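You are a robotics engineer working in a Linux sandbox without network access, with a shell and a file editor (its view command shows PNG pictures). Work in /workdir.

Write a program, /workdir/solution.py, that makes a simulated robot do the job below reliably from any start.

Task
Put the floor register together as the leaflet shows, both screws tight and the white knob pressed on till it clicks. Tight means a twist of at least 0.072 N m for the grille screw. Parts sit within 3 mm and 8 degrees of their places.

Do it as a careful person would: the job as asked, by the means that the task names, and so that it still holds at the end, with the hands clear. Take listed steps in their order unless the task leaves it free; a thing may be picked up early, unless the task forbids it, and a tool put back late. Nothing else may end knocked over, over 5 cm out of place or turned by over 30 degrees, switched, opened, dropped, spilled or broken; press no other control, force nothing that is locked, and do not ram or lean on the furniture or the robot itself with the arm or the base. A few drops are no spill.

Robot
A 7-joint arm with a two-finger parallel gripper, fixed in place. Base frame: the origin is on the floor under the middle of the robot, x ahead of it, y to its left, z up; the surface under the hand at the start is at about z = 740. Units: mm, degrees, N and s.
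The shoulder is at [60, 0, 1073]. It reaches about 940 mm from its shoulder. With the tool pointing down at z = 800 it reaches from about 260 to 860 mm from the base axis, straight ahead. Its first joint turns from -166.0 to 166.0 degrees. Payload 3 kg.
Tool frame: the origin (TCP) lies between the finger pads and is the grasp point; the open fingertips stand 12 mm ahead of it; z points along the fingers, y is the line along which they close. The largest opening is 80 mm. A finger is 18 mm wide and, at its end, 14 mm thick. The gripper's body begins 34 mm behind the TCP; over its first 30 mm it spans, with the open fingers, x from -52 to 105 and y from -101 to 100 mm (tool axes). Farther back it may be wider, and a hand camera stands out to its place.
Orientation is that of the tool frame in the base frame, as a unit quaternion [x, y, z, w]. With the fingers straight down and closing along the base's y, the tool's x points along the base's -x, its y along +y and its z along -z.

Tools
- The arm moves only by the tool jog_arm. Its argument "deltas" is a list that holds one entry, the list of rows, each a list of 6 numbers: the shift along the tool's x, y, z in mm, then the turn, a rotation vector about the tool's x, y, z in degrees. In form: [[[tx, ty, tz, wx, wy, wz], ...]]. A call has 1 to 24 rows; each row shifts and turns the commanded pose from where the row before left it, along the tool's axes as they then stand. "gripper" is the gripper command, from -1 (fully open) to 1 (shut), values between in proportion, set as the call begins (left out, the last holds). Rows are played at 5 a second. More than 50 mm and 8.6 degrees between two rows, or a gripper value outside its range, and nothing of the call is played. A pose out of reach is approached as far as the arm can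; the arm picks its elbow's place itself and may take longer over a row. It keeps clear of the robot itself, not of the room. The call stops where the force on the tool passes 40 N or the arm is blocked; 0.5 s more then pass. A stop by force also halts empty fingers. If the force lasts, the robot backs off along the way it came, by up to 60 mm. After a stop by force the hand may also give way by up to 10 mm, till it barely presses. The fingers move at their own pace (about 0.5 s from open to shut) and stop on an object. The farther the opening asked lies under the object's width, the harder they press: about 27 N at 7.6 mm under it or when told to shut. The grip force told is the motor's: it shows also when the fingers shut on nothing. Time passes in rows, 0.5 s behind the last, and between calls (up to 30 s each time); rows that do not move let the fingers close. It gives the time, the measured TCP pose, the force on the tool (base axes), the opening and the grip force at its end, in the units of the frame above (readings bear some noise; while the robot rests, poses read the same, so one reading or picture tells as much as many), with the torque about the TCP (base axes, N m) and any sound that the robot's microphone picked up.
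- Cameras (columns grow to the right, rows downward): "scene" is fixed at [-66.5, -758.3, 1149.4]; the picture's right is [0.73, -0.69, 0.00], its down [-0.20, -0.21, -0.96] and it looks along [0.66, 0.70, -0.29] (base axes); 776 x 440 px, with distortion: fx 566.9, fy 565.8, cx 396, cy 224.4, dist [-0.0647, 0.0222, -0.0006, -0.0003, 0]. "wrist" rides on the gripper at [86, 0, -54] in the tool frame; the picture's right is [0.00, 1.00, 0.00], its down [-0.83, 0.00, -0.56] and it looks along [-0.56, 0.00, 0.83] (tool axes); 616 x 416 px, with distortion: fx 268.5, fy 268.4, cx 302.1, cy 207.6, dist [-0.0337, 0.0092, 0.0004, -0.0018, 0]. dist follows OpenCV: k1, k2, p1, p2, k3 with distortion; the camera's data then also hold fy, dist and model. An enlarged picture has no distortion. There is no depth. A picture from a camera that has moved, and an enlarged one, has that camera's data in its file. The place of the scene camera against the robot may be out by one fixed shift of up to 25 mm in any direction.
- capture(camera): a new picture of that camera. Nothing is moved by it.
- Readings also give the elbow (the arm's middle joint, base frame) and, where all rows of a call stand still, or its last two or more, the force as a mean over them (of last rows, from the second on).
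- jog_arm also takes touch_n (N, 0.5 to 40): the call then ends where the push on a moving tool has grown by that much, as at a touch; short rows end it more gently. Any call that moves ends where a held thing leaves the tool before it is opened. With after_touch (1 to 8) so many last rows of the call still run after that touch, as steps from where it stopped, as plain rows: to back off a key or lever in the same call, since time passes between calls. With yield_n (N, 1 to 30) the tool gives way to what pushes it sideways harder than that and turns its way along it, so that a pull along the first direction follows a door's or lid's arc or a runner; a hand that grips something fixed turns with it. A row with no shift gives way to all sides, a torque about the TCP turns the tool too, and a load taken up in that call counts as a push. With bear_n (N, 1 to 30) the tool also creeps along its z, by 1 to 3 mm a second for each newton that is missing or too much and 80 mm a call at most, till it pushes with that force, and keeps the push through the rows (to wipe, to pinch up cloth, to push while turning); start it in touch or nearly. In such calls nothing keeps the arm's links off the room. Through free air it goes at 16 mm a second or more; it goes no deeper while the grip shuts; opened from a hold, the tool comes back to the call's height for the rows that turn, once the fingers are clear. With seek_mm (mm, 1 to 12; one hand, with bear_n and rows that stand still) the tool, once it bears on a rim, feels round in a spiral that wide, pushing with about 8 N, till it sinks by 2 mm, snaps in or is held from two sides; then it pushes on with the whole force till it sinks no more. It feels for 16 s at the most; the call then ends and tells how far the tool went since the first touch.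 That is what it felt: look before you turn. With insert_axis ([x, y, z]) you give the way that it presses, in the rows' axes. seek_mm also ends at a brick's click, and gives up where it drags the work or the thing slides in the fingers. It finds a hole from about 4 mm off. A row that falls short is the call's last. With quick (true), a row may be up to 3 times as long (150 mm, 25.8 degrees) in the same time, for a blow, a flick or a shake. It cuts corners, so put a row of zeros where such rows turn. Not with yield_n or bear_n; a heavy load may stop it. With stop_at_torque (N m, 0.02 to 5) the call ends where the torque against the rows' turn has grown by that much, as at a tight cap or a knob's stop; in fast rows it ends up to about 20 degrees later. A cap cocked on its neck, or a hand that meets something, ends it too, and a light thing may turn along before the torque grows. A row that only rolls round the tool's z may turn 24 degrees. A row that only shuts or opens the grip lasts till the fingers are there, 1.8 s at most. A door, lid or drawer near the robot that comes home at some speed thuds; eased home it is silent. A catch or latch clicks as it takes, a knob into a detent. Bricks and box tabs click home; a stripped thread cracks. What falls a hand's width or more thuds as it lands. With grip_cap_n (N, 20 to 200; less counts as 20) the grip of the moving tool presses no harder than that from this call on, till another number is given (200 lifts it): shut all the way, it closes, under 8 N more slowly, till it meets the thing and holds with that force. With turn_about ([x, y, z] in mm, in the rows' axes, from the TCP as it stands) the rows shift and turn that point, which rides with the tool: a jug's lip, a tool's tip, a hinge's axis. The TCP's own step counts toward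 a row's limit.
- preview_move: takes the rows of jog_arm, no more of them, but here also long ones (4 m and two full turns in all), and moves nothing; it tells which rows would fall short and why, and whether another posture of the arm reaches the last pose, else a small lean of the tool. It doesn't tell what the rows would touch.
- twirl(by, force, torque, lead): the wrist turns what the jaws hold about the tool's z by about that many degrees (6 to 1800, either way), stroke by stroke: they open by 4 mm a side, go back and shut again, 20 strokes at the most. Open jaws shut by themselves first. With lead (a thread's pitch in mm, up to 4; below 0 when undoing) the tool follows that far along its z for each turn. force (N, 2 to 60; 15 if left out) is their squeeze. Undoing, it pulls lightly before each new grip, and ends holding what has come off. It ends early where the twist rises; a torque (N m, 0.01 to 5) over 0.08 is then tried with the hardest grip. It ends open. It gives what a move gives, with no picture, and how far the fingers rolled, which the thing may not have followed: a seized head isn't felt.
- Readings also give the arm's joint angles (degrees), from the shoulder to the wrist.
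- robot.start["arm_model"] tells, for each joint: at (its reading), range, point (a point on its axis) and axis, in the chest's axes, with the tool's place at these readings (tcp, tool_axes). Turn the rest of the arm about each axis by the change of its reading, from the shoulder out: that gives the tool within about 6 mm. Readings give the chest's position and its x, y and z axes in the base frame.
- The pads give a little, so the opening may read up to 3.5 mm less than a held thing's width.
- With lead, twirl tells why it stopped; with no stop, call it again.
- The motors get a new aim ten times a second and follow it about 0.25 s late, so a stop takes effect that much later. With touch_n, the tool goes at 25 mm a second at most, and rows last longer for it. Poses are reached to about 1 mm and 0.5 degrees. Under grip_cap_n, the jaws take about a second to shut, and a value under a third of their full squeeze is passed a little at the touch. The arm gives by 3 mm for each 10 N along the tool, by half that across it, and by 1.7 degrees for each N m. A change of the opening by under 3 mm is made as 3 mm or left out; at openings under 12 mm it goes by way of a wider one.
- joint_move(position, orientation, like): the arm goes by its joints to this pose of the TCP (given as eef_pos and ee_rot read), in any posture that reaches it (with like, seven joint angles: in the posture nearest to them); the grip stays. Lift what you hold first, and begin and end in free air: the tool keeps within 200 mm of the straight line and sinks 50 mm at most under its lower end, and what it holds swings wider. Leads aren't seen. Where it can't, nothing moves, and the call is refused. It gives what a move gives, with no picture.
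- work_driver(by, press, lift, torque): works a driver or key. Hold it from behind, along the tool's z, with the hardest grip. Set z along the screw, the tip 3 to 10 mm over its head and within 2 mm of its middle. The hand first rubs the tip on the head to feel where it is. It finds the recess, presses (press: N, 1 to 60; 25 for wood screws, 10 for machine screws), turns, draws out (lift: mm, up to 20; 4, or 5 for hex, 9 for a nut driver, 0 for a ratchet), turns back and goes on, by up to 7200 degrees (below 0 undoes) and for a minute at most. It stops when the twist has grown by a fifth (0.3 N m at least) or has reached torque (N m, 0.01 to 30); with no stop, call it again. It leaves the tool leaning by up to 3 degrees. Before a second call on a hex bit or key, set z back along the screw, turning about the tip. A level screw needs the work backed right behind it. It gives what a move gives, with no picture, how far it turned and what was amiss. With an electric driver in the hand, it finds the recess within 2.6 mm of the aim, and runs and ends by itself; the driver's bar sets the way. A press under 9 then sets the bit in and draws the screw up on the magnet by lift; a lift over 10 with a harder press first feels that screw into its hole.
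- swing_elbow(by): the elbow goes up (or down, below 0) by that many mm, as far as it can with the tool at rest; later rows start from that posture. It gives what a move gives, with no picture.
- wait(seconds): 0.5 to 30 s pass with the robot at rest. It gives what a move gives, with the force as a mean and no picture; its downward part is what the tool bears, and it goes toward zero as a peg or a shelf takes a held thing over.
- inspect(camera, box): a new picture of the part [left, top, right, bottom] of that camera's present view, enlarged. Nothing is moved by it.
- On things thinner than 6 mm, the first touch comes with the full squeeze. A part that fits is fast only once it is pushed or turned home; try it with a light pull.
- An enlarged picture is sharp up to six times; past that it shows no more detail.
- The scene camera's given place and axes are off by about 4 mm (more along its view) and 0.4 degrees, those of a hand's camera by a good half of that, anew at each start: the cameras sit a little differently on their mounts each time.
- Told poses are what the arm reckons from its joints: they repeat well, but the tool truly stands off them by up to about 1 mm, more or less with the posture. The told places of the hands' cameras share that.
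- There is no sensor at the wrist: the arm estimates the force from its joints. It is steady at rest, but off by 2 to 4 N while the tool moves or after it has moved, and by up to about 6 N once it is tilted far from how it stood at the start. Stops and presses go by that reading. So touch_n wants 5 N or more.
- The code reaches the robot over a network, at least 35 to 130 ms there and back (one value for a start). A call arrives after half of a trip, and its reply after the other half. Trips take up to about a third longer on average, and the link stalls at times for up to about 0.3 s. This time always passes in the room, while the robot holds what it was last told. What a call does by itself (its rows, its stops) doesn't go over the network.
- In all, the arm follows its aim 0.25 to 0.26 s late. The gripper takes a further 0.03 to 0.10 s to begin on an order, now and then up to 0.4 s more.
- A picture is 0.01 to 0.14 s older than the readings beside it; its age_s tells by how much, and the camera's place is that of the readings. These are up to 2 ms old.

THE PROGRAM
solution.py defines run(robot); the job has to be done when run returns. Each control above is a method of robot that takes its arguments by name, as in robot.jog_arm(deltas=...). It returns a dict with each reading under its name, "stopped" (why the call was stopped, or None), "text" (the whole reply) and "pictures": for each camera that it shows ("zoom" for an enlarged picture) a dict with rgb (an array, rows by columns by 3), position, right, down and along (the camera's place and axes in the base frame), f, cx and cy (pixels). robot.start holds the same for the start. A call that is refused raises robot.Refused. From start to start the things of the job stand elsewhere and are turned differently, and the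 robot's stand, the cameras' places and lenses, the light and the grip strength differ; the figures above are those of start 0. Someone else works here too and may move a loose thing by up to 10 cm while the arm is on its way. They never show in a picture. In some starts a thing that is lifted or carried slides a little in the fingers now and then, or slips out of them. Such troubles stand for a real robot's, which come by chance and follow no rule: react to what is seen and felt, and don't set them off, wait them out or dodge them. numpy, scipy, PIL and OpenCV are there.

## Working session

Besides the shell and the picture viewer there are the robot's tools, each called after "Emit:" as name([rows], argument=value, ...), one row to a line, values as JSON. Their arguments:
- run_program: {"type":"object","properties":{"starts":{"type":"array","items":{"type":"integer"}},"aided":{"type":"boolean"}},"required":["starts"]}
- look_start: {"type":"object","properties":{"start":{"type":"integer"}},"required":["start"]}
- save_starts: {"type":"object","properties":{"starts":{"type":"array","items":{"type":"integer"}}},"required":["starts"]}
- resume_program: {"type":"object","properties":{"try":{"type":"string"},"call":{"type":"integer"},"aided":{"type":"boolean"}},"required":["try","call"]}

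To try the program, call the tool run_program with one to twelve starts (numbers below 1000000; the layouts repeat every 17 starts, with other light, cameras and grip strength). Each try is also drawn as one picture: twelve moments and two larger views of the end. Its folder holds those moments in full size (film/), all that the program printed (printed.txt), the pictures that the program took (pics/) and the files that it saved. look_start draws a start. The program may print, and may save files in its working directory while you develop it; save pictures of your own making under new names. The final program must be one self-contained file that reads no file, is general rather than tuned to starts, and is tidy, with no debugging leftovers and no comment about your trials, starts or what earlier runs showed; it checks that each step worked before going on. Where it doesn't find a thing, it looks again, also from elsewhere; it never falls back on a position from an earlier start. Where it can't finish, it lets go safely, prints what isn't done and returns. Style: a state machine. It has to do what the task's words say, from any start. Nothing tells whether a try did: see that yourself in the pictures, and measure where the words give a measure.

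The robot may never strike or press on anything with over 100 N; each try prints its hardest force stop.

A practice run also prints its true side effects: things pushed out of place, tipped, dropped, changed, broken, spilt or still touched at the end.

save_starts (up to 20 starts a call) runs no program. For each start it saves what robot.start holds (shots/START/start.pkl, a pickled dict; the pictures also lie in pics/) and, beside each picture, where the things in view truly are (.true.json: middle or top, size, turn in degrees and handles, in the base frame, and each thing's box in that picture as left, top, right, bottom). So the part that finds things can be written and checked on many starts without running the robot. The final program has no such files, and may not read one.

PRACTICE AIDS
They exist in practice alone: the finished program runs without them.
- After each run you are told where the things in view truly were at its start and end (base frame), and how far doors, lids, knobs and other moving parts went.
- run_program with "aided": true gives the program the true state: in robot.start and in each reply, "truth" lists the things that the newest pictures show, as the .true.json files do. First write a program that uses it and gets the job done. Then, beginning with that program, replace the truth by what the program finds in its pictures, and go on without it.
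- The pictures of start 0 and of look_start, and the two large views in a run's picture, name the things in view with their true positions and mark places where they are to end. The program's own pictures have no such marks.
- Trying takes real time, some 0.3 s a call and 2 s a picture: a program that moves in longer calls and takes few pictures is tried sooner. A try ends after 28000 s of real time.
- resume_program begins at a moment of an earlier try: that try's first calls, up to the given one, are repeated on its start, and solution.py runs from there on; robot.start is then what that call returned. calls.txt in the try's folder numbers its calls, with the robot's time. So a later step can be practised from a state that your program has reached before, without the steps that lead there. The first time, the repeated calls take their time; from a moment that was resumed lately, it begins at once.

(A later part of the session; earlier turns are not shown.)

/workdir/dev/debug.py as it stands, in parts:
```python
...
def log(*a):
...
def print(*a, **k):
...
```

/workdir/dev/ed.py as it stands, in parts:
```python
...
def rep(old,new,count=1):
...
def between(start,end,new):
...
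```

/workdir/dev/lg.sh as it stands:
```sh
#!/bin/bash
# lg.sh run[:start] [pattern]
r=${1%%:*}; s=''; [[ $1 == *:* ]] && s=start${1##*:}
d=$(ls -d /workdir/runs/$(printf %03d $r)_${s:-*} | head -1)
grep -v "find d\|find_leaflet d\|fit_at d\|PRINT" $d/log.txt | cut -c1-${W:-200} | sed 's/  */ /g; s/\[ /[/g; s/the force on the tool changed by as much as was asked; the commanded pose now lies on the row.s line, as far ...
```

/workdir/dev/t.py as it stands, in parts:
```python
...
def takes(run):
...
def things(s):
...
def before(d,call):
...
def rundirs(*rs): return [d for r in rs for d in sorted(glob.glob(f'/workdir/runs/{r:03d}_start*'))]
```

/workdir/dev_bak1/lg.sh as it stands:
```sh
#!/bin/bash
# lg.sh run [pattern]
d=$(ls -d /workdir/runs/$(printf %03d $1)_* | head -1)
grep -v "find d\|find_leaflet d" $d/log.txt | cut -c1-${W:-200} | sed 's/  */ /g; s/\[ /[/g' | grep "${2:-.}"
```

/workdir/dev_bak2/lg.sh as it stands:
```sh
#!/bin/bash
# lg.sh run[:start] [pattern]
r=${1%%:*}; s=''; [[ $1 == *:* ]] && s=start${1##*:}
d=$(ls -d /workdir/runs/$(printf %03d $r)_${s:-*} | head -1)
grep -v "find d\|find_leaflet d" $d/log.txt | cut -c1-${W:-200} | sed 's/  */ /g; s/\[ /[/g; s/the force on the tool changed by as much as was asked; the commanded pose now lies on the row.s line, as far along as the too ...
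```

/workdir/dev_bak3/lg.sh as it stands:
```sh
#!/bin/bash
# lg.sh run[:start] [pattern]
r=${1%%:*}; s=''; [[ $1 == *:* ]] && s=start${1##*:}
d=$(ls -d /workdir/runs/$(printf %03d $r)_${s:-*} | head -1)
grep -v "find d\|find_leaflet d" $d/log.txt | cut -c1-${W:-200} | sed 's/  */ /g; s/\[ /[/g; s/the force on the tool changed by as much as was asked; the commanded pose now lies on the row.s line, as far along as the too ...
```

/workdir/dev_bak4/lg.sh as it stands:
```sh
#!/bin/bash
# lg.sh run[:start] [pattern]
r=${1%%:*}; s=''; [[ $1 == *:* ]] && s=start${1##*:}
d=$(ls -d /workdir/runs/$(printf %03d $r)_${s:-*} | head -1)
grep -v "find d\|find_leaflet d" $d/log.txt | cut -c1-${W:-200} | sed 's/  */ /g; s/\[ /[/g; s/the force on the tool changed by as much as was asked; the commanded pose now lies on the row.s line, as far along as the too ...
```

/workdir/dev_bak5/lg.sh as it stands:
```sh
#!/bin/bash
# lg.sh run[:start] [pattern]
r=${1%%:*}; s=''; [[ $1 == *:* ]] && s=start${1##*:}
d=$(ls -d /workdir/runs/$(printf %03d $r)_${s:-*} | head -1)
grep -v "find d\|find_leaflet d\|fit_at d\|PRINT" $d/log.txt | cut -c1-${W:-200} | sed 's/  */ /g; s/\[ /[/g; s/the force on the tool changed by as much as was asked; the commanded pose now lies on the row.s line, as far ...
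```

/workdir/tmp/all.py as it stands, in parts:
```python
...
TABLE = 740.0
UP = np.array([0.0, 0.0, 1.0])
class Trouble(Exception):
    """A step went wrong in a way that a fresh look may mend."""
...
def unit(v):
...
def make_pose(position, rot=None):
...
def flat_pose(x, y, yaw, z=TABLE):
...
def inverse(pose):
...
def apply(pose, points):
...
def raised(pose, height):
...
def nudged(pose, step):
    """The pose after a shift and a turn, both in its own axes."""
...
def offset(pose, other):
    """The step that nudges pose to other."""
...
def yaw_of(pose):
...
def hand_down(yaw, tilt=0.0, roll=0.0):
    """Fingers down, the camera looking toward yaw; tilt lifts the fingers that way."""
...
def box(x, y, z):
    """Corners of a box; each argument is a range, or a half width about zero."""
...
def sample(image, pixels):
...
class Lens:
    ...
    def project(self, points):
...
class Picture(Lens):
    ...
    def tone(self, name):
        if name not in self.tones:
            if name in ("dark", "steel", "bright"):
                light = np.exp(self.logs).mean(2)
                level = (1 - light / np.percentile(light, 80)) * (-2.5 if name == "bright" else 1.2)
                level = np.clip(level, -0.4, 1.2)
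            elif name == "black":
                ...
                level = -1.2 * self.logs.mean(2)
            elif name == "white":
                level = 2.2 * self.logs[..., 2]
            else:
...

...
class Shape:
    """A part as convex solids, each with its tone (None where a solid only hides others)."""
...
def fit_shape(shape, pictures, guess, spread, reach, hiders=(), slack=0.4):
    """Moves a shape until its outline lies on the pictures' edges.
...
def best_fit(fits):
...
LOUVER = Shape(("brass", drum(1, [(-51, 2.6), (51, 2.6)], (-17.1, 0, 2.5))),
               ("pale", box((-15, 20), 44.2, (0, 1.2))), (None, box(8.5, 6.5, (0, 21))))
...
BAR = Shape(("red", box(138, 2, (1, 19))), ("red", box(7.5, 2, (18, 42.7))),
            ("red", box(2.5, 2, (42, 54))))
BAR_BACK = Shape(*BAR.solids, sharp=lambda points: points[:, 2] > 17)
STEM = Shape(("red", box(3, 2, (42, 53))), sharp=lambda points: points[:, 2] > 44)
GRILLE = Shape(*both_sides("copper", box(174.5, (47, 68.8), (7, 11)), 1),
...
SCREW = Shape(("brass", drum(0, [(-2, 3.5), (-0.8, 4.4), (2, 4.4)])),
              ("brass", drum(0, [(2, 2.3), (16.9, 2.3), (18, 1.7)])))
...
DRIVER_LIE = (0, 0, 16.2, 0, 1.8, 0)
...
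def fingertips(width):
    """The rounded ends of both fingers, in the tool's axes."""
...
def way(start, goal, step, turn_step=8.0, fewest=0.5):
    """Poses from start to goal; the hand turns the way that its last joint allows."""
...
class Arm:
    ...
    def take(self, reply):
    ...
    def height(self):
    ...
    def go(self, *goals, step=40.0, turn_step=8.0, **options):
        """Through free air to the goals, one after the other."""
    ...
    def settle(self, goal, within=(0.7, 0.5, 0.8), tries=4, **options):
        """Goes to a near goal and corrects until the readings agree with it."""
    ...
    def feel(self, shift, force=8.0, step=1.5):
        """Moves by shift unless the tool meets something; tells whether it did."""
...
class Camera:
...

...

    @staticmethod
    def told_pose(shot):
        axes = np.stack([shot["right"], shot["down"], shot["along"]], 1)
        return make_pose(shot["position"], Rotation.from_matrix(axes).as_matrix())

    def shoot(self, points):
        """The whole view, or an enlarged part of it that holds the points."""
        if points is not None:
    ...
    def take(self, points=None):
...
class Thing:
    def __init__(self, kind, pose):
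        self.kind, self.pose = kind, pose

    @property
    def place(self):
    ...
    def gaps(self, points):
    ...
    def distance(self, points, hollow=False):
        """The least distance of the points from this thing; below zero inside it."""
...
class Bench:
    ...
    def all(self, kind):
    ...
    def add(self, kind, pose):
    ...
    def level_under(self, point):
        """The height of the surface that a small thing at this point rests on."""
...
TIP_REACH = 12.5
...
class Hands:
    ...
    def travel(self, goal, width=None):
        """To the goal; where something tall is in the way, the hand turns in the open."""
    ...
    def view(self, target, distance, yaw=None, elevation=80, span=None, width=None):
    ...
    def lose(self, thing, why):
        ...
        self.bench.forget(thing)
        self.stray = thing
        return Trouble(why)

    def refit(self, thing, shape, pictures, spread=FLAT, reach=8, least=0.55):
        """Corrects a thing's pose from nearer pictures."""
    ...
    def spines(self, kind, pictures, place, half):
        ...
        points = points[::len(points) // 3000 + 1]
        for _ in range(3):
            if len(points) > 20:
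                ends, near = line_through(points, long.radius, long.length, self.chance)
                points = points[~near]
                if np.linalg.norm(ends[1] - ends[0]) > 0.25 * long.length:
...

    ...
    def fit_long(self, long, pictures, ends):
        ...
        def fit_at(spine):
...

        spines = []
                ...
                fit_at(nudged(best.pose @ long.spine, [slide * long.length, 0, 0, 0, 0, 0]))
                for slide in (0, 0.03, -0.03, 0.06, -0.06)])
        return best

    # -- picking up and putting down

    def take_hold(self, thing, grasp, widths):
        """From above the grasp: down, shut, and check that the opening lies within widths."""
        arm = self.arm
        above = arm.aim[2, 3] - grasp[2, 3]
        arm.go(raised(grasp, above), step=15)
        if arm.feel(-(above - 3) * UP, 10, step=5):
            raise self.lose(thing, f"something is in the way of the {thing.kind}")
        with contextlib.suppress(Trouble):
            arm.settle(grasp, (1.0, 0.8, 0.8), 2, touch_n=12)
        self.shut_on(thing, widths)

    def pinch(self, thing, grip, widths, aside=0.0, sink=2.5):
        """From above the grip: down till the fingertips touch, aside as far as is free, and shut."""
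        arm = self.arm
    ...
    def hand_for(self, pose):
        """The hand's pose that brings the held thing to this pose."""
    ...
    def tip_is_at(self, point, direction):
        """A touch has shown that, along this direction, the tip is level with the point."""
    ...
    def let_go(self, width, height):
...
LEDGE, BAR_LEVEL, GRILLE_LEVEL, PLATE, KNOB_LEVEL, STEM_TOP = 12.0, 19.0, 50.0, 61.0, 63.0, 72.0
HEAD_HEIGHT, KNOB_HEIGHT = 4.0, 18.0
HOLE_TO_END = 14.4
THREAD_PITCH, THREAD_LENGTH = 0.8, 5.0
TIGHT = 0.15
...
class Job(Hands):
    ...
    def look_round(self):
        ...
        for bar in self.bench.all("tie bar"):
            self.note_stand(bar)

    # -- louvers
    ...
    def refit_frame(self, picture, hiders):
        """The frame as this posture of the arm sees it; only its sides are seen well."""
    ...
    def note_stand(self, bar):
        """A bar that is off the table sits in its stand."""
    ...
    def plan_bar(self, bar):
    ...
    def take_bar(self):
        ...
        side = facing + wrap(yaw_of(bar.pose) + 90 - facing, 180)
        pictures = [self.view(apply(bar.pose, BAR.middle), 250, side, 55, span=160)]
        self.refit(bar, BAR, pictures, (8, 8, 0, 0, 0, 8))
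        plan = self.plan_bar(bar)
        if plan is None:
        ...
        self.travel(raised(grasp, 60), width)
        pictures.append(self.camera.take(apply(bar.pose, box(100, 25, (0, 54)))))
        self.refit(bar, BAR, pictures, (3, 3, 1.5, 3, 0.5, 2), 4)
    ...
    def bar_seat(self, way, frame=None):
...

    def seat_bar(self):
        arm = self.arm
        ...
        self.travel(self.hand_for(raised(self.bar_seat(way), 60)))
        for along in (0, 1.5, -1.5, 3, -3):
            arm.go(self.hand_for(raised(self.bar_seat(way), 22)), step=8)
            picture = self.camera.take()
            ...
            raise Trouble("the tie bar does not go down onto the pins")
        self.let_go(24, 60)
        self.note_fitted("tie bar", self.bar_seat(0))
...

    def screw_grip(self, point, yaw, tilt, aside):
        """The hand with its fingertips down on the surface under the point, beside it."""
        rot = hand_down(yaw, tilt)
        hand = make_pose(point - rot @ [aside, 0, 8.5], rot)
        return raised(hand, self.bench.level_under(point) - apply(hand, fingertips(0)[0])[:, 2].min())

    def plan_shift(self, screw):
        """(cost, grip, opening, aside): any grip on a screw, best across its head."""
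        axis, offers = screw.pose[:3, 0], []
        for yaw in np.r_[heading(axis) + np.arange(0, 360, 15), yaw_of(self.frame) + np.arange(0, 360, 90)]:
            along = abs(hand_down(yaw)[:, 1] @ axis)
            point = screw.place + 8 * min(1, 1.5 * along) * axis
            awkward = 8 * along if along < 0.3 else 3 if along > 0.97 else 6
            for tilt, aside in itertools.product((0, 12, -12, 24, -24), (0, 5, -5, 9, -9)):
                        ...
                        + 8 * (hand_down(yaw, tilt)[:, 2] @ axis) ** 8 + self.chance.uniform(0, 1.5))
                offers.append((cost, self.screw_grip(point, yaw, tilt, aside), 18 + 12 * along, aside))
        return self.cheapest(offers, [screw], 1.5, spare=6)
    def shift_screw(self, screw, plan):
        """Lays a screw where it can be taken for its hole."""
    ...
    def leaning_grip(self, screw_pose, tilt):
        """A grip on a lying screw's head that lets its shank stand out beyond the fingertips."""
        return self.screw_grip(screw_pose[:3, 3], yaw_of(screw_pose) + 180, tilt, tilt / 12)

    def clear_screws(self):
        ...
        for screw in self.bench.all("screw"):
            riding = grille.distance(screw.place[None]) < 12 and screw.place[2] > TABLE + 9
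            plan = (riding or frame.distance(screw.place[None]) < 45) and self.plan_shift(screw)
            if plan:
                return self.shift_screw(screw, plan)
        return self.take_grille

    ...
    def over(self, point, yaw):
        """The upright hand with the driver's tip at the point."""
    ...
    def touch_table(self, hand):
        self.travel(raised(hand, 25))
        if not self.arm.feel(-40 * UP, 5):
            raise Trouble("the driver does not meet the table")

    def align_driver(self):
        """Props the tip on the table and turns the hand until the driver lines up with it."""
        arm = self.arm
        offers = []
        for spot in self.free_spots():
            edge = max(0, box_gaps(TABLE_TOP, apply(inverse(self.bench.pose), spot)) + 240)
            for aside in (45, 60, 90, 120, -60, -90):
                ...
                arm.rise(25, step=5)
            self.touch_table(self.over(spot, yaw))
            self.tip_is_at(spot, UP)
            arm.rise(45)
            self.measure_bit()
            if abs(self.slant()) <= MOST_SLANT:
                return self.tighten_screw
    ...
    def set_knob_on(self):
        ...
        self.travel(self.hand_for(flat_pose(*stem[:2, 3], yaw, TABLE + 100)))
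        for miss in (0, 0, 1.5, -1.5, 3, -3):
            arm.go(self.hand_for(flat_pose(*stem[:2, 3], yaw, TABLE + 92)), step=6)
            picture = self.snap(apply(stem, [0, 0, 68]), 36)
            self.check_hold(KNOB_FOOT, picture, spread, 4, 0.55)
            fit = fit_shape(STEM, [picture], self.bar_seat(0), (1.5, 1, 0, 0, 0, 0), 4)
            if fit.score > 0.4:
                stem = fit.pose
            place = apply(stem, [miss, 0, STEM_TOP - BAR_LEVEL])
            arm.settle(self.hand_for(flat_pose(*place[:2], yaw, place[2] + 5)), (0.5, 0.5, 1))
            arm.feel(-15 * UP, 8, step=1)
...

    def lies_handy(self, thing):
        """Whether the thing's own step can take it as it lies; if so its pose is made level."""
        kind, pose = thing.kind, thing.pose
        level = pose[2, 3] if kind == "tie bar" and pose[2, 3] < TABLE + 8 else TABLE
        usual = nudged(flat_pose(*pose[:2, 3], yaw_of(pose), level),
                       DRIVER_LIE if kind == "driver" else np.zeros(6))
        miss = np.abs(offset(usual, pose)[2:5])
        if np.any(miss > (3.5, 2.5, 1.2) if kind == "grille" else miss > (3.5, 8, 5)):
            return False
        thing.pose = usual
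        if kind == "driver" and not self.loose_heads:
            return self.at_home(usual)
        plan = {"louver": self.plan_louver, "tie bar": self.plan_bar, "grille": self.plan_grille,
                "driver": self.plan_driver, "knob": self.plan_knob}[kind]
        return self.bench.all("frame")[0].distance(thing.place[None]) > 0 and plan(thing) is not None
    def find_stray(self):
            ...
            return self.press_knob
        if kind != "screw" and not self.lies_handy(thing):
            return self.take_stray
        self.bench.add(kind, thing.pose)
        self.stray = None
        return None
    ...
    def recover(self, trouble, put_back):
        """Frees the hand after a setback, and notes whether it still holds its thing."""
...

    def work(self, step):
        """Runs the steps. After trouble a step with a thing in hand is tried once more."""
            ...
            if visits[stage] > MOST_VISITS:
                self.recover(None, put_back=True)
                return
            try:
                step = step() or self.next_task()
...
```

View /workdir/tmp/a.png

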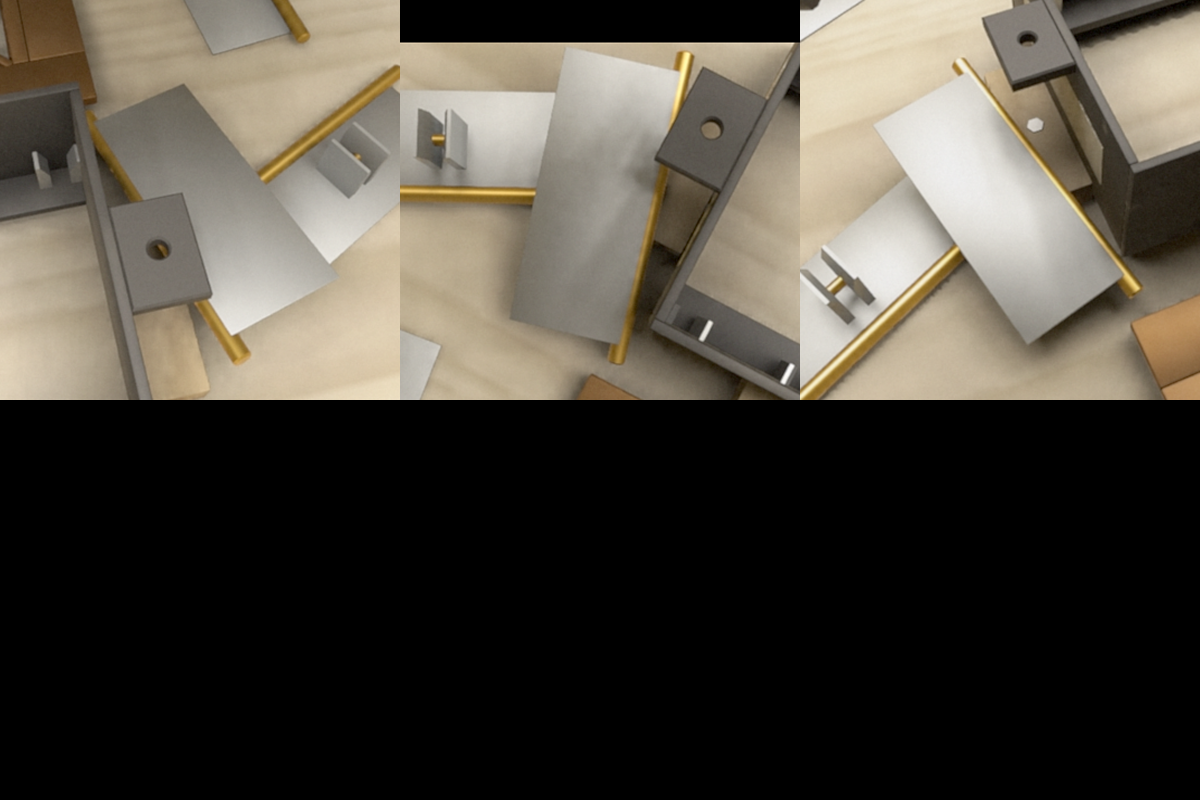

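```bash
cd /workdir; cat > tmp/k.py <<'E'
exec(open('/workdir/dev/t.py').read())
import re
def rough(p,pose,y):
    grid=apply(pose,np.stack(np.meshgrid(np.arange(-9,10,.7),np.arange(y-10,y+10.1,.7),[0.6]),-1)[:,:,0])
    s=cv2.GaussianBlur(sample(p.tone('shade'),p.project(grid)),(0,0),1)
    return np.abs(cv2.Laplacian(s,-1,ksize=3))[2:-2,2:-2].mean()
for d in rundirs(42,43,44,45,46,47,48):
    L=open(d+'/log.txt').read()
    hits=re.findall(r"\[(\d+) \d+s\] SEARCH louver .*?-> \(array\(\[(.*?)\]\), 'x', array\(\[(.*?)\]\), 'z', array\(\[(.*?)\]\)",L)
    if not hits: continue
    try: T=takes(d)
    except Exception as e: continue
    for h in hits[:3]:
        call=int(h[0]); o,x,z=[np.array(eval('['+v+']')) for v in h[1:]]
        try: n,job=before(d,call)
        except Exception: continue
        pose=job.bench.pose@make_pose(o,Rotation.from_matrix(np.stack([x,np.cross(z,x),z],1)).as_matrix())
        P=[p for p in T if n<p.call<=call][-3:]
        print(d[-12:],call,o,z,[(round(float(unit(p.eye-pose[:3,3])@pose[:3,2]),2),*[round(float(rough(p,pose,y))*100,1) for y in (0,-30,30)]) for p in P])
E
python3 tmp/k.py
```

```text
046_start148 643 [-226.88  -48.94    0.58] [-0.02 -0.01  1.  ] [(0.91, 29.9, 1.9, 1.0), (1.0, 38.6, 1.8, 1.3), (0.92, 51.3, 1.2, 1.0)]
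046_start148 734 [-12.86  15.93  49.67] [-0.02  0.81  0.59] [(0.45, 26.2, 18.9, 26.4), (0.58, 0.9, 40.4, 1.1), (0.19, 58.7, 11.1, 8.0)]
046_start148 782 [-22.21 -19.53  95.64] [-0.73  0.03  0.68] [(0.48, 54.4, 32.7, 24.4), (0.91, 48.1, 14.2, 49.6), (0.93, 30.5, 5.8, 58.1)]
046_start155 43 [-342.3  -190.34    0.41] [-0.01 -0.    1.  ] [(0.86, 31.3, 0.5, 0.8), (0.99, 45.3, 0.8, 0.9), (0.84, 38.5, 0.5, 0.4)]
046_start155 146 [-380.27 -188.4    -0.26] [-0.01  0.01  1.  ] [(0.89, 14.9, 0.5, 1.2), (0.99, 44.3, 0.4, 1.1), (0.84, 50.9, 0.3, 0.5)]
046_start155 176 [-149.4  -135.4    10.91] [-0.01 -0.    1.  ] [(0.91, 37.0, 0.8, 0.5), (1.0, 48.9, 0.6, 0.7), (0.87, 43.9, 0.5, 0.4)]
046_start157 144 [-463.74 -209.78    0.02] [ 0.   -0.01  1.  ] [(0.88, 16.8, 3.0, 0.9), (0.99, 33.2, 3.0, 0.7), (0.92, 56.5, 0.7, 0.5)]
046_start160 90 [-205.82 -145.41   -0.34] [-0.04 -0.02  1.  ] [(0.85, 42.0, 1.1, 1.4), (0.99, 45.2, 4.0, 1.2), (0.93, 43.0, 0.7, 0.8)]
048_start161 68 [-368.64   23.16   -0.56] [-0.02  0.01  1.  ] [(0.85, 24.1, 1.0, 3.3), (0.99, 45.9, 0.9, 1.4), (0.87, 54.0, 0.6, 0.8)]
048_start163 80 [-187.04  -27.82   18.94] [ 0.13 -0.12  0.98] [(0.86, 6.5, 0.8, 1.7), (1.0, 2.1, 1.6, 1.5), (0.9, 0.9, 0.6, 1.1)]
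048_start163 111 [-186.99  -27.87   18.67] [ 0.14 -0.12  0.98] [(0.86, 6.2, 0.8, 1.6), (1.0, 2.0, 1.6, 1.5), (0.9, 0.9, 0.6, 1.2)]
048_start163 142 [-187.05  -27.88   18.32] [ 0.15 -0.12  0.98] [(0.86, 6.5, 0.7, 1.6), (1.0, 1.9, 1.4, 1.5), (0.9, 0.9, 0.6, 1.2)]
048_start164 43 [-513.4  -155.73    0.3 ] [0.02 0.02 1.  ] [(0.9, 11.9, 1.6, 1.9), (0.98, 19.0, 2.1, 1.2), (0.93, 16.3, 16.2, 0.3)]
048_start165 47 [-225.55  126.53    1.9 ] [-0.    0.03  1.  ] [(0.87, 25.4, 0.7, 0.9), (0.95, 31.3, 0.8, 0.9), (0.84, 40.1, 0.6, 0.6)]
048_start166 95 [-310.83  -40.61    2.42] [-0.08 -0.01  1.  ] [(0.88, 33.7, 1.6, 0.9), (1.0, 49.9, 1.2, 1.1), (0.89, 53.8, 0.9, 0.7)]
048_start166 161 [-310.85  -40.51    2.13] [-0.07 -0.01  1.  ] [(0.89, 33.7, 2.1, 1.0), (1.0, 50.4, 1.1, 1.1), (0.89, 52.1, 0.9, 0.7)]
048_start166 184 [-310.92  -40.44    1.96] [-0.07 -0.01  1.  ] [(0.89, 33.4, 1.7, 0.8), (1.0, 48.9, 1.1, 1.0), (0.89, 53.0, 0.9, 0.6)]
048_start168 71 [-354.79   49.74    0.62] [0.   0.01 1.  ] [(0.89, 17.7, 0.9, 1.3), (0.96, 42.6, 0.9, 1.3), (0.85, 54.1, 0.6, 0.9)]
048_start168 100 [-329.1  -226.81    0.61] [-0. -0.  1.] [(0.92, 33.8, 1.5, 1.0), (1.0, 53.7, 1.3, 0.8), (0.89, 45.8, 0.8, 0.8)]
048_start169 136 [-232.92  -66.5    -0.3 ] [-0.01 -0.    1.  ] [(0.92, 27.9, 1.4, 0.4), (1.0, 53.1, 1.3, 0.9), (0.89, 48.3, 1.0, 0.7)]
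048_start169 202 [-437.31   66.89   -0.24] [-0.01 -0.01  1.  ] [(0.67, 16.6, 9.0, 0.8), (0.8, 15.1, 5.0, 1.3), (0.72, 23.4, 0.8, 0.5)]
048_start169 244 [-329.52   10.66   -0.22] [-0.01 -0.01  1.  ] [(0.87, 26.7, 0.9, 1.6), (0.95, 42.6, 0.9, 1.1), (0.93, 37.6, 0.5, 1.3)]
```

```bash
cd /workdir; for s in 165 172; do echo == $s; W=210 dev/lg.sh 48:$s | awk '/STEP take_bar/{c++} c>=1' | grep -v "settle\|jog_arm\|louver_seated\|STEP" | head -30; done; grep -h "BAR refit" runs/04[68]_*/log.txt | awk 'NR%2==0' | head -24 | cut -c1-150
```

```text
== 165
[208 355s] fit#100 BAR refit d [-3.23 0.56 0. 0. 0. -0.07] score 0.71 n 379 at [577.7 -277.56 745. ] 88.5
[211 360s] fit#101 BAR refit d [0.13 1.23 2.66 -2. -0.06 0.05] score 0.74 n 641 at [576.47 -277.4 747.66] 88.5
[213 364s] feel [-0. -0. -54.36] False h 48.2 aim [-0.12 -0.76 0.59] F [0.6, 1.4, 0.9]
[216 368s] grip 0 -> 3.9 33.9
[221 378s] fit#102 ? check_hold[0.42, 0.34, 0.32, 0.32] d [0. 0.34 0. -0.04 -0. -0.19] score 0.42 n 158 at [546.56 51.02 777.64] 89.8
[221 378s] TROUBLE seat_bar the tie bar does not sit in the fingers as it should
[227 386s] fit#103 ? check_hold[0.45, 0.36, 0.35, 0.3] d [0. 0.34 0. -0.04 -0. -0.26] score 0.45 n 158 at [546.36 50.72 777.34] 89.7
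[227 386s] TROUBLE seat_bar the tie bar does not sit in the fingers as it should
[231 395s] feel [-0. -0. -17.] True h 65.1 aim [0. 0. 0.] F [-0.8, 1.0, -0.7]
[232 396s] grip 15.5 -> 15.4 0.1
[252 430s] SEARCH tie bar [327.88 28.74 28.16] -> (array([328.19, 29.37, 7.65]), 'x', array([1. , -0.03, 0. ]), 'z', array([-0. , -0.09, 1. ])) []
[258 448s] fit#193 BAR refit d [0.26 -1.79 0. 0. 0. -0.02] score 0.46 n 380 at [574.65 -277.37 747.65] -91.5
[258 448s] TROUBLE take_bar the tie bar is not where it was
[278 481s] SEARCH tie bar [328.19 29.37 7.65] -> (array([329.07, 29.16, 7.65]), 'x', array([-1. , 0.03, 0. ]), 'z', array([-0. , -0.09, 1. ])) []
[284 499s] fit#283 BAR refit d [0.62 2.25 0. 0. 0. 0.03] score 0.44 n 380 at [574. -277.34 747.65] 88.5
[284 499s] TROUBLE take_bar the tie bar is not where it was
[304 532s] SEARCH tie bar [329.07 29.16 7.65] -> (array([327.71, 29.08, 7.65]), 'x', array([-1. , 0.03, -0. ]), 'z', array([-0. , -0.09, 1. ])) []
[310 550s] fit#373 BAR refit d [-0.41 1.8 0. 0. 0. -0.01] score 0.45 n 380 at [574.35 -277.03 747.65] 88.5
[310 550s] TROUBLE take_bar the tie bar is not where it was
[330 583s] SEARCH tie bar [327.71 29.08 7.65] -> (array([328.09, 29.38, 6.59]), 'x', array([-1. , 0.03, 0. ]), 'z', array([-0. , -0.08, 1. ])) []
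[336 601s] fit#463 BAR refit d [-0.32 1.72 0. 0. 0. -0.01] score 0.46 n 380 at [574.73 -277.32 746.59] 88.5
[336 601s] TROUBLE take_bar the tie bar is not where it was
[356 634s] SEARCH tie bar [328.09 29.38 6.59] -> (array([327.82, 29.38, 6.39]), 'x', array([-1. , 0.03, -0. ]), 'z', array([-0. , -0.09, 1. ])) []
[362 652s] fit#553 BAR refit d [-0.52 1.39 0. 0. 0. 0.01] score 0.45 n 380 at [575.06 -277.26 746.39] 88.5
[362 652s] TROUBLE take_bar the tie bar is not where it was
[382 685s] SEARCH tie bar [327.82 29.38 6.39] -> (array([328.41, 29.21, 7.33]), 'x', array([1. , -0.03, -0. ]), 'z', array([-0. , -0.09, 1. ])) []
[388 703s] fit#643 BAR refit d [-0.07 -2.24 0. 0. 0. -0.03] score 0.45 n 380 at [574.05 -277.24 747.33] -91.5
[388 703s] TROUBLE take_bar the tie bar is not where it was
[408 736s] SEARCH tie bar [328.41 29.21 7.33] -> (array([326.95, 29.32, 6.29]), 'x', array([-1. , 0.03, 0. ]), 'z', array([-0. , -0.08, 1. ])) []
[414 753s] fit#733 BAR refit d [-1.25 1.45 0. 0. 0. -0.02] score 0.46 n 380 at [574.92 -277.12 746.29] 88.5
== 172
[196 331s] fit#65 BAR refit d [-1.09 0.63 0. 0. 0. -0.14] score 0.75 n 379 at [572.49 -211.67 745. ] 85.5
[199 337s] fit#66 BAR refit d [0.11 1.16 2.33 -1.49 -0.09 0.07] score 0.74 n 656 at [571.34 -211.47 747.33] 85.6
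[201 341s] feel [-0. -0. -54.68] False h 47.2 aim [0.35 -0.11 -0.11] F [0.2, 0.8, 0.3]
[204 344s] grip 0 -> 4.0 28.1
[209 355s] fit#67 ? check_hold[0.69, 0.68, 0.63, 0.58] d [0. -0.35 0. 0.04 -0. -0.3 ] score 0.69 n 157 at [545.95 150.82 781.01] 89.7
[209 355s] held tie bar [0.38 -0.35 36.78] x [-57.3 -0.3 0.21] y [-0.3 57.3 -0.04]
[209 355s] fit#68 FRAME_RIM refit_frame d [-0. -0.72 -0.17 0. 0.21 0.06] score 1.00 n 118 at [545.03 150.91 739.83] -89.9
[211 359s] feel [-0. -0. -20.] True h 57.9 aim [0. 0. 0.] F [-0.8, 0.1, 1.8]
[214 362s] fit#69 ? check_hold[0.71, 0.66, 0.64, 0.57] d [0. 0.03 0. -0. 0. 0.05] score 0.71 n 161 at [545.12 150.82 781.01] 89.7
[214 362s] held tie bar [0.38 -0.32 36.78] x [-57.3 -0.26 0.21] y [-0.26 57.3 -0.04]
[214 362s] fit#70 FRAME_RIM refit_frame d [0. -0.7 0.17 0. 0.2 0.08] score 1.00 n 118 at [545.05 150.91 740.17] -89.9
[218 369s] feel [-0. -0. -20.] True h 58.1 aim [0. 0. 0.] F [-0.9, 0.0, 1.1]
[221 372s] fit#71 ? check_hold[0.7, 0.69, 0.6, 0.52] d [0. 0.16 0. -0.02 0. 0.17] score 0.70 n 138 at [545.16 151.32 780.91] 90.3
[221 372s] held tie bar [0.38 -0.16 36.78] x [-57.3 -0.09 0.21] y [-0.09 57.3 -0.02]
[221 372s] fit#72 FRAME_RIM refit_frame d [0. -0.65 0.26 0. 0.19 0.05] score 1.00 n 117 at [545.1 150.91 740.26] -89.9
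[223 376s] feel [-0. -0. -20.] True h 58.1 aim [0. 0. 0.] F [-0.3, 0.7, -1.3]
[226 379s] fit#73 ? check_hold[0.71, 0.66, 0.65, 0.62] d [0. -0.16 0. 0.02 -0. -0.15] score 0.71 n 162 at [545.97 151.28 780.31] 90.1
[226 379s] held tie bar [0.38 -0.32 36.78] x [-57.3 -0.24 0.21] y [-0.24 57.3 -0.04]
[226 379s] fit#74 FRAME_RIM refit_frame d [0. -0.68 -0.16 0. 0.2 0.05] score 1.00 n 117 at [545.07 150.91 739.84] -89.9
[228 383s] feel [-0. -0. -20.] True h 62.6 aim [0. 0. 0.] F [1.1, -0.1, -0.4]
[231 386s] fit#75 ? check_hold[0.81, 0.66, 0.64, 0.57] d [0. 0.13 0. -0.02 0. -0.02] score 0.81 n 149 at [545.19 152.63 780.41] 90.1
[231 386s] held tie bar [0.38 -0.19 36.78] x [-57.3 -0.27 0.21] y [-0.27 57.3 -0.02]
[231 386s] fit#76 FRAME_RIM refit_frame d [0. -0.72 -0.22 0. 0.2 0.04] score 1.00 n 115 at [545.03 150.91 739.78] -89.9
[234 392s] feel [-0. -0. -20.] True h 58.2 aim [0. 0. 0.] F [-0.4, 3.7, 1.0]
[234 392s] TROUBLE seat_bar the tie bar does not go down onto the pins
[240 399s] fit#77 ? check_hold[0.72, 0.72, 0.66, 0.61] d [0. 0.17 0. -0.02 -0. 0.28] score 0.72 n 140 at [545.82 150.03 780.71] 90.3
[240 399s] held tie bar [0.38 -0.02 36.78] x [-57.3 0.01 0.21] y [0.01 57.3 -0. ]
[240 399s] fit#78 FRAME_RIM refit_frame d [-0. -0.59 0.02 0. 0.2 0.05] score 1.00 n 119 at [545.16 150.91 740.02] -89.9
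[244 406s] feel [-0. -0. -20.] True h 57.9 aim [0. 0. 0.] F [-0.9, -2.0, 1.8]
[247 409s] fit#79 ? check_hold[0.72, 0.69, 0.66, 0.59] d [0. -0.26 0. 0.03 0. -0.28] score 0.72 n 162 at [545.57 150.91 781.02] 89.6
[183 315s]   fit#67 BAR refit d [-0.09  0.6  -0.61  0.63  0.14  0.11] score 0.78 n 652 at [ 600.7  -257.58  744.39] -85.1
[183 319s]   fit#66 BAR refit d [-0.12  0.03  0.85 -1.93  0.09 -0.04] score 0.78 n 650 at [ 707.38 -300.89  745.85] 86.9
[232 410s]   fit#78 BAR refit d [ 0.07 -0.37 -0.38 -0.38 -0.09  0.07] score 0.80 n 652 at [ 708.08 -301.82  746.5 ] 87.0
[186 309s]   fit#66 BAR refit d [-0.05  0.27 -0.15  0.65  0.06  0.05] score 0.81 n 657 at [ 581.63 -345.99  744.85] -89.7
[193 325s]   fit#66 BAR refit d [-0.01  1.02 -1.37  0.23  0.06  0.05] score 0.76 n 645 at [ 723.31 -331.01  743.63] -78.3
[189 334s]   fit#66 BAR refit d [-0.08 -0.47 -0.21 -1.2   0.01 -0.01] score 0.75 n 658 at [ 564.67 -328.79  744.79] 88.7
[311 543s]   fit#73 BAR refit d [ 0.04  0.09  0.68 -1.36 -0.05  0.04] score 0.75 n 657 at [ 571.3  -211.94  745.68] 85.5
[213 362s]   fit#77 BAR refit d [-0.3   0.38 -0.43  0.23  0.21  0.15] score 0.77 n 653 at [ 285.97 -716.42  744.57] -125.8
[221 375s]   fit#70 BAR refit d [ 0.13 -0.65 -0.71 -0.61 -0.1   0.07] score 0.80 n 656 at [ 669.34 -300.95  744.29] 83.9
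[191 325s]   fit#67 BAR refit d [ 0.02 -0.53  0.1  -2.02 -0.    0.  ] score 0.77 n 662 at [ 571.77 -300.92  745.1 ] 88.3
[228 391s]   fit#72 BAR refit d [-0.07  0.32 -0.12  0.85  0.13  0.09] score 0.75 n 657 at [757.91 226.76 744.88] -43.9
[216 376s]   fit#101 BAR refit d [ 0.13 -1.12 -1.66  0.02 -0.07  0.05] score 0.79 n 654 at [ 581.5  -365.9   743.34] 74.2
[185 321s]   fit#67 BAR refit d [-0.01  0.2   0.14  1.04  0.02  0.01] score 0.84 n 661 at [ 675.83 -345.92  745.14] -75.7
[215 365s]   fit#151 BAR refit d [-0.28  0.01 -0.06 -0.12  0.24  0.16] score 0.71 n 658 at [ 218.11 -580.58  744.94] -125.2
[211 360s]   fit#101 BAR refit d [ 0.13  1.23  2.66 -2.   -0.06  0.05] score 0.74 n 641 at [ 576.47 -277.4   747.66] 88.5
[284 499s]   fit#283 BAR refit d [0.62 2.25 0.   0.   0.   0.03] score 0.44 n 380 at [ 574.   -277.34  747.65] 88.5
[336 601s]   fit#463 BAR refit d [-0.32  1.72  0.    0.    0.   -0.01] score 0.46 n 380 at [ 574.73 -277.32  746.59] 88.5
[388 703s]   fit#643 BAR refit d [-0.07 -2.24  0.    0.    0.   -0.03] score 0.45 n 380 at [ 574.05 -277.24  747.33] -91.5
[440 804s]   fit#823 BAR refit d [-0.6   1.99  0.    0.    0.   -0.  ] score 0.45 n 380 at [ 574.08 -276.98  747.23] 88.5
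[195 318s]   fit#66 BAR refit d [-0.04  0.76  1.52 -0.94  0.09 -0.07] score 0.78 n 673 at [ 706.14 -302.09  746.52] 86.9
[247 425s]   fit#184 BAR refit d [ 0.01 -0.89  1.72  1.01 -0.03 -0.02] score 0.80 n 655 at [ 582.21 -346.11  746.72] -89.6
[276 479s]   fit#169 BAR refit d [-0.12 -0.53 -0.55 -0.53  0.15 -0.11] score 0.81 n 654 at [ 583.41 -152.41  744.45] 88.2
[197 334s]   fit#66 BAR refit d [ 0.06 -0.08  0.83  1.61  0.02  0.02] score 0.72 n 675 at [ 724.11 -329.32  745.83] -78.3
[186 306s]   fit#66 BAR refit d [-0.02 -0.37 -0.38 -0.33 -0.03  0.02] score 0.79 n 655 at [ 564.87 -329.47  744.62] 88.6
```

```bash
cd /workdir; cat > tmp/e1.py <<'E'
exec(open('/workdir/dev/ed.py').read())
# stem
rep('''STEM = Shape(("red", box(3, 2, (42, 53))), sharp=lambda points: points[:, 2] > 44)''',
    '''STEM_END = Shape(("lit red", box(2.9, 2, (53, 53.1))))''')
rep('''            elif name == "white":
''','''            elif name == "lit red":
                red, green = np.exp(self.logs[..., 0]), np.exp(self.logs[..., 1])
                level = 1.2 * np.log(np.clip(3 * (red - green), 0, red) + 10)
            elif name == "white":
''')
rep('''        for miss in (0, 0, 1.5, -1.5, 3, -3):
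''','''        for along, aside in ((0, 0), (0, 0), (1, 0), (-1, 0), (0, 0.8), (0, -0.8)):
''')
rep('''            fit = fit_shape(STEM, [picture], self.bar_seat(0), (1.5, 1, 0, 0, 0, 0), 4)
            if fit.score > 0.4:
                stem = fit.pose
            place = apply(stem, [miss, 0, STEM_TOP - BAR_LEVEL])
''','''            fit = best_fit(fit_shape(STEM_END, [picture], nudged(stem, [x, y, 0, 0, 0, 0]),
                                     (1.5, 1, 0, 0, 0, 0), 1.5, slack=0.3)
                           for x in (0, 1.5, -1.5, 3, -3) for y in (0, 1.2, -1.2))
            if fit.score > 0.55:
                stem = fit.pose
            place = apply(stem, [along, aside, STEM_TOP - BAR_LEVEL])
''')
# false touch
rep('''        self.travel(raised(hand, 25))
        if not self.arm.feel(-40 * UP, 5):
            raise Trouble("the driver does not meet the table")
''','''        self.travel(raised(hand, 25))
        self.feel_table()

    def feel_table(self):
        """Lowers the driver's tip onto the table; tells how far it went."""
        before = self.arm.height
        if not self.arm.feel(-55 * UP, 5):
            raise Trouble("the driver does not meet the table")
        return before - self.arm.height
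''')
rep('''            self.touch_table(self.over(spot, yaw))
            self.tip_is_at(spot, UP)
''','''            self.touch_table(self.over(spot, yaw))
            # So light a touch counts only when it is felt again at the same height.
            any(self.feel_table() < 2 for _ in range(3))
            self.tip_is_at(spot, UP)
''')
rep('''            any(self.feel_table() < 2 for _ in range(3))
''','''            for _ in range(3):
                if self.feel_table() < 2:
                    break
''')
rep('''                self.recover(None, put_back=True)
                return
''','''                return self.give_up()
''')
rep('''    def work(self, step):''','''    def give_up(self):
        """Puts back what the hand holds; failing that, lowers it until it rests, and lets go."""
        self.recover(None, put_back=True)
        if self.held:
            with contextlib.suppress(Trouble, self.robot.Refused):
                self.arm.feel((TIP_REACH - self.arm.height) * UP, 12, step=3)
                self.let_go(self.arm.width + 12, 60)

    def work(self, step):''')
# fork
rep('''                for slide in (0, 0.03, -0.03, 0.06, -0.06)])
        return best
''','''                for slide in (0, 0.03, -0.03, 0.06, -0.06)])
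        if long.shape is LOUVER and self.fork_evidence(best.pose, pictures) < 0:
            turned_over = fit_at(nudged(best.pose, [0, 0, 1.2, 180, 0, 0]) @ long.spine)
            return turned_over._replace(score=best.score)
        return best

    @staticmethod
    def fork_evidence(pose, pictures):
        """Above zero if a louver so posed looks rough on its fork's side and smooth on its back."""
        axes = np.meshgrid(np.arange(-9, 10, 0.7), np.arange(-10, 10, 0.7), [0.6])
        patch, evidence = apply(pose, np.stack(axes, -1)[:, :, 0]), 0.0
        for picture in pictures:
            shades = cv2.GaussianBlur(sample(picture.tone("shade"), picture.project(patch)), (0, 0), 1)
            rough = np.abs(cv2.Laplacian(shades, -1, ksize=3))[2:-2, 2:-2].mean()
            facing = unit(picture.eye - pose[:3, 3]) @ pose[:3, 2]
            evidence += facing ** 3 * np.clip(np.log(rough / 0.09 + 1e-3), -2, 1)
        return evidence
''')
# handy / loop breaker
between('''    def lies_handy(self, thing):''','''        if kind == "driver" and not self.loose_heads:''','''    def lies_handy(self, thing):
        """Whether the thing's own step can take it as it lies; a pose near level is made level."""
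        kind, pose = thing.kind, thing.pose
        level = TABLE + STAND_FLOOR * (kind == "tie bar" and pose[2, 3] > TABLE + 3)
        usual = nudged(flat_pose(*pose[:2, 3], yaw_of(pose), level),
                       DRIVER_LIE if kind == "driver" else np.zeros(6))
        miss = np.abs(offset(usual, pose)[2:5])
        if np.any(miss > LEANS.get(kind, (3.5, 8, 5))):
            return False
        if kind == "tie bar":
            thing.pose = make_pose(usual[:3, 3], pose[:3, :3])
        elif kind != "louver" or np.all(miss < (1.2, 2, 2)):
            thing.pose = usual
''')
rep('''HOLE_TO_END = 14.4
''','''HOLE_TO_END, STAND_FLOOR = 14.4, 5.0
# How far a thing may be raised, rolled and pitched, and still be taken in the usual way.
LEANS = {"grille": (3.5, 2.5, 1.2), "tie bar": (4, 11, 2.5)}
''')
rep('''        self.kind, self.pose = kind, pose
''','''        self.kind, self.pose = kind, pose
        self.losses = 0
''')
rep('''        self.stray = thing
        return Trouble(why)''','''        self.stray = thing
        thing.losses += 1
        return Trouble(why)''')
rep('''        if kind != "screw" and not self.lies_handy(thing):
            return self.take_stray
        self.bench.add(kind, thing.pose)
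''','''        if kind != "screw" and (not self.lies_handy(thing) or thing.losses > 2):
            return self.take_stray
        self.bench.things.append(thing)
''')
# bar
between('''        pictures = [self.view(apply(bar.pose, BAR.middle), 250, side, 55, span=160)]''','''        plan = self.plan_bar(bar)''','''        picture = self.view(apply(bar.pose, BAR.middle), 250, side, 55, span=160)
        self.refit(bar, BAR, [picture], (8, 8, 0, 3, 0, 8), least=0.45)
''')
between('''        pictures.append(self.camera.take(apply(bar.pose, box(100, 25, (0, 54)))))''','''        self.note_stand(bar)
        self.take_hold''','''        picture = self.camera.take(apply(bar.pose, box(100, 25, (0, 54))))
        self.refit(bar, BAR, [picture], (0, 3, 0, 3, 0, 2), 4, 0.45)
        bar.pose = flat_pose(*bar.place[:2], yaw_of(bar.pose), bar.place[2])
''')
between('''        for along in (0, 1.5, -1.5, 3, -3):
            arm.go(self.hand_for(raised(self.bar_seat(way), 22))''','''        self.let_go(24, 60)''','''        gaps = {}
        for along in (0, 1.5, -1.5, 3, -3):
            gaps[along] = self.lower_bar(way, along)
            if gaps[along] < 3:
                break
        else:
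            # The bar may have slid in the fingers; then its seat is where it went deepest.
            if self.lower_bar(way, min(gaps, key=lambda along: gaps[along] + abs(along) / 2)) > 9:
                raise Trouble("the tie bar does not go down onto the pins")
''')
rep('''    def seat_bar(self):''','''    def lower_bar(self, way, along):
        """Lowers the bar so far along from its seat; tells how high over the seat it stopped."""
        arm = self.arm
        arm.go(self.hand_for(raised(self.bar_seat(way), 24)), step=8)
        picture = self.camera.take()
        fit = fit_shape(BAR, [picture], arm.pose @ self.held.pose, (0, 0.5, 0, 0.3, 0, 1), 2)
        if fit.score > 0.5:
            self.held.pose = inverse(arm.pose) @ fit.pose
        seat = nudged(self.bar_seat(way, self.refit_frame(picture, [])), [along, 0, 0, 0, 0, 0])
        arm.settle(self.hand_for(raised(seat, 19)), (0.6, 0.5, 1.5), touch_n=12)
        arm.feel(-22 * UP, 10)
        return (arm.pose @ self.held.pose)[2, 3] - seat[2, 3]

    def seat_bar(self):''')
# screws in the lattice
rep('''    def screw_grip(self, point, yaw, tilt, aside):
        """The hand with its fingertips down on the surface under the point, beside it."""
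        rot = hand_down(yaw, tilt)
        hand = make_pose(point - rot @ [aside, 0, 8.5], rot)
        return raised(hand, self.bench.level_under(point) - apply(hand, fingertips(0)[0])[:, 2].min())
''','''    @staticmethod
    def screw_grip(point, level, yaw, tilt, aside):
        """The hand with its fingertips down on this level, beside the point."""
        rot = hand_down(yaw, tilt)
        hand = make_pose(point - rot @ [aside, 0, 8.5], rot)
        return raised(hand, level - apply(hand, fingertips(0)[0])[:, 2].min())
''')
rep('''        axis, offers = screw.pose[:3, 0], []
''','''        axis, offers, corners = screw.pose[:3, 0], [], apply(screw.pose, SCREW.corners)
        level = self.bench.level_under(corners[corners[:, 2].argmax()] - 1.5 * UP)
''')
rep('''            awkward = 8 * along''','''            if point[2] < level + 1:
                point = corners[corners[:, 2] > corners[:, 2].max() - 3.5].mean(0)
            awkward = 8 * along''')
rep('''self.screw_grip(point, yaw, tilt, aside), 18 + 12 * along, aside))''','''self.screw_grip(point, level, yaw, tilt, aside), 18 + 12 * along, aside))''')
rep('''self.screw_grip(screw_pose[:3, 3], yaw_of(screw_pose) + 180, tilt, tilt / 12)''','''self.screw_grip(screw_pose[:3, 3], TABLE, yaw_of(screw_pose) + 180, tilt, tilt / 12)''')
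rep('''            riding = grille.distance(screw.place[None]) < 12 and screw.place[2] > TABLE + 9
            plan = (riding or frame.distance(screw.place[None]) < 45) and self.plan_shift(screw)
            if plan:
                return self.shift_screw(screw, plan)
''','''            top = apply(screw.pose, SCREW.corners)[:, 2].max()
            riding = grille.distance(screw.place[None]) < 12 and top > TABLE + 12
            plan = (riding or frame.distance(screw.place[None]) < 45) and self.plan_shift(screw)
            if plan:
                return self.shift_screw(screw, plan)
            if riding and "shaken" not in self.done:
                return self.shift_grille
''')
E
python3 tmp/e1.py; W=210 dev/lg.sh 48:164 | awk '/STEP clear_screws/{c++} c>=1' | grep -v "settle\|jog_arm\|louver_seated" | head -24
```

```text
[238 405s] STEP clear_screws
[249 420s] fit#155 SCREW locate_screw[1.0, 1.0, 0.99, 0.76] d [0.1 -0.18 -0.15 -0. -12.4 2.07] score 1.00 n 310 at [277.81 -169.73 754.74] -27.9
[249 420s] locate [72.75 -227.37 6. ] -> (array([73.91, -228.14, 14.74]), array([0.86, -0.45, -0.25]))
[255 430s] fit#156 SCREW locate_screw[0.81, 0.8, 0.8, 0.79] d [0.65 0.76 -1. -0. -14.84 -8.08] score 0.81 n 294 at [283.74 -220.32 751.98] 153.1
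[255 430s] locate [104.75 -189.37 6. ] -> (array([105.51, -188.2 , 11.98]), array([-0.6 , 0.31, -0.74]))
[258 437s] feel [-0. -0. -31.] False h 39.7 aim [-0.67 0.39 1. ] F [0.5, -1.4, -0.2]
[261 442s] feel [-0. -0. -16.5] True h 25.8 aim [0. 0. 0.] F [1.0, -1.5, 0.4]
[262 443s] grip 0 -> 7.9 30.7
[265 451s] feel [-0. -0. -17.] False h 22.9 aim [1.29 0.66 -1.39] F [0.3, 0.3, -0.4]
[266 453s] feel [-0. -0. -16.] True h 14.9 aim [0. 0. 0.] F [0.6, 1.4, 0.5]
[267 454s] grip 19.9 -> 19.8 0.1
[269 457s] STEP find_stray
[278 472s] fit#157 SCREW locate_screw[0.88, 0.87, 0.87, 0.87] d [0.44 0.03 -1.55 0. -16.24 -0.25] score 0.88 n 314 at [526.74 -4.01 743.61] -45.2
[278 472s] locate [-218.8 -162.66 6. ] -> (array([-219.26, -169.11, 3.61]), array([0.69, -0.7 , -0.19]))
[278 472s] SEARCH screw [-219.14 -169.26 3.6 ] -> (array([-219.26, -169.11, 3.61]), 'x', array([0. , 0.98, -0.19]), 'z', array([-0. , 0.19, 0.98])) []
[278 472s] STEP check_bar
[281 478s] fit#158 BAR_BACK check_bar d [0.41 -0. 1.4 -0. 0.02 -0.12] score 0.76 n 206 at [491.17 -278.94 760.4 ] -135.1
[281 478s] STEP clear_screws
[281 478s] STEP take_grille
[284 483s] fit#159 GRILLE_RIM refit d [0.15 0.05 -1.05 0. 0. 0.53] score 0.91 n 360 at [351.06 -184.01 738.95] 38.4
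[287 490s] fit#160 GRILLE refit d [-0.15 -0.35 -0.66 0. 0. -0.14] score 0.67 n 878 at [351.15 -184.38 738.29] 38.3
[289 494s] feel [-0. -0. -57.66] False h 17.4 aim [0.23 -0.05 0.11] F [0.7, -0.2, 0.1]
[291 497s] grip 0 -> 22.0 30.2
[292 500s] STEP seat_grille
```

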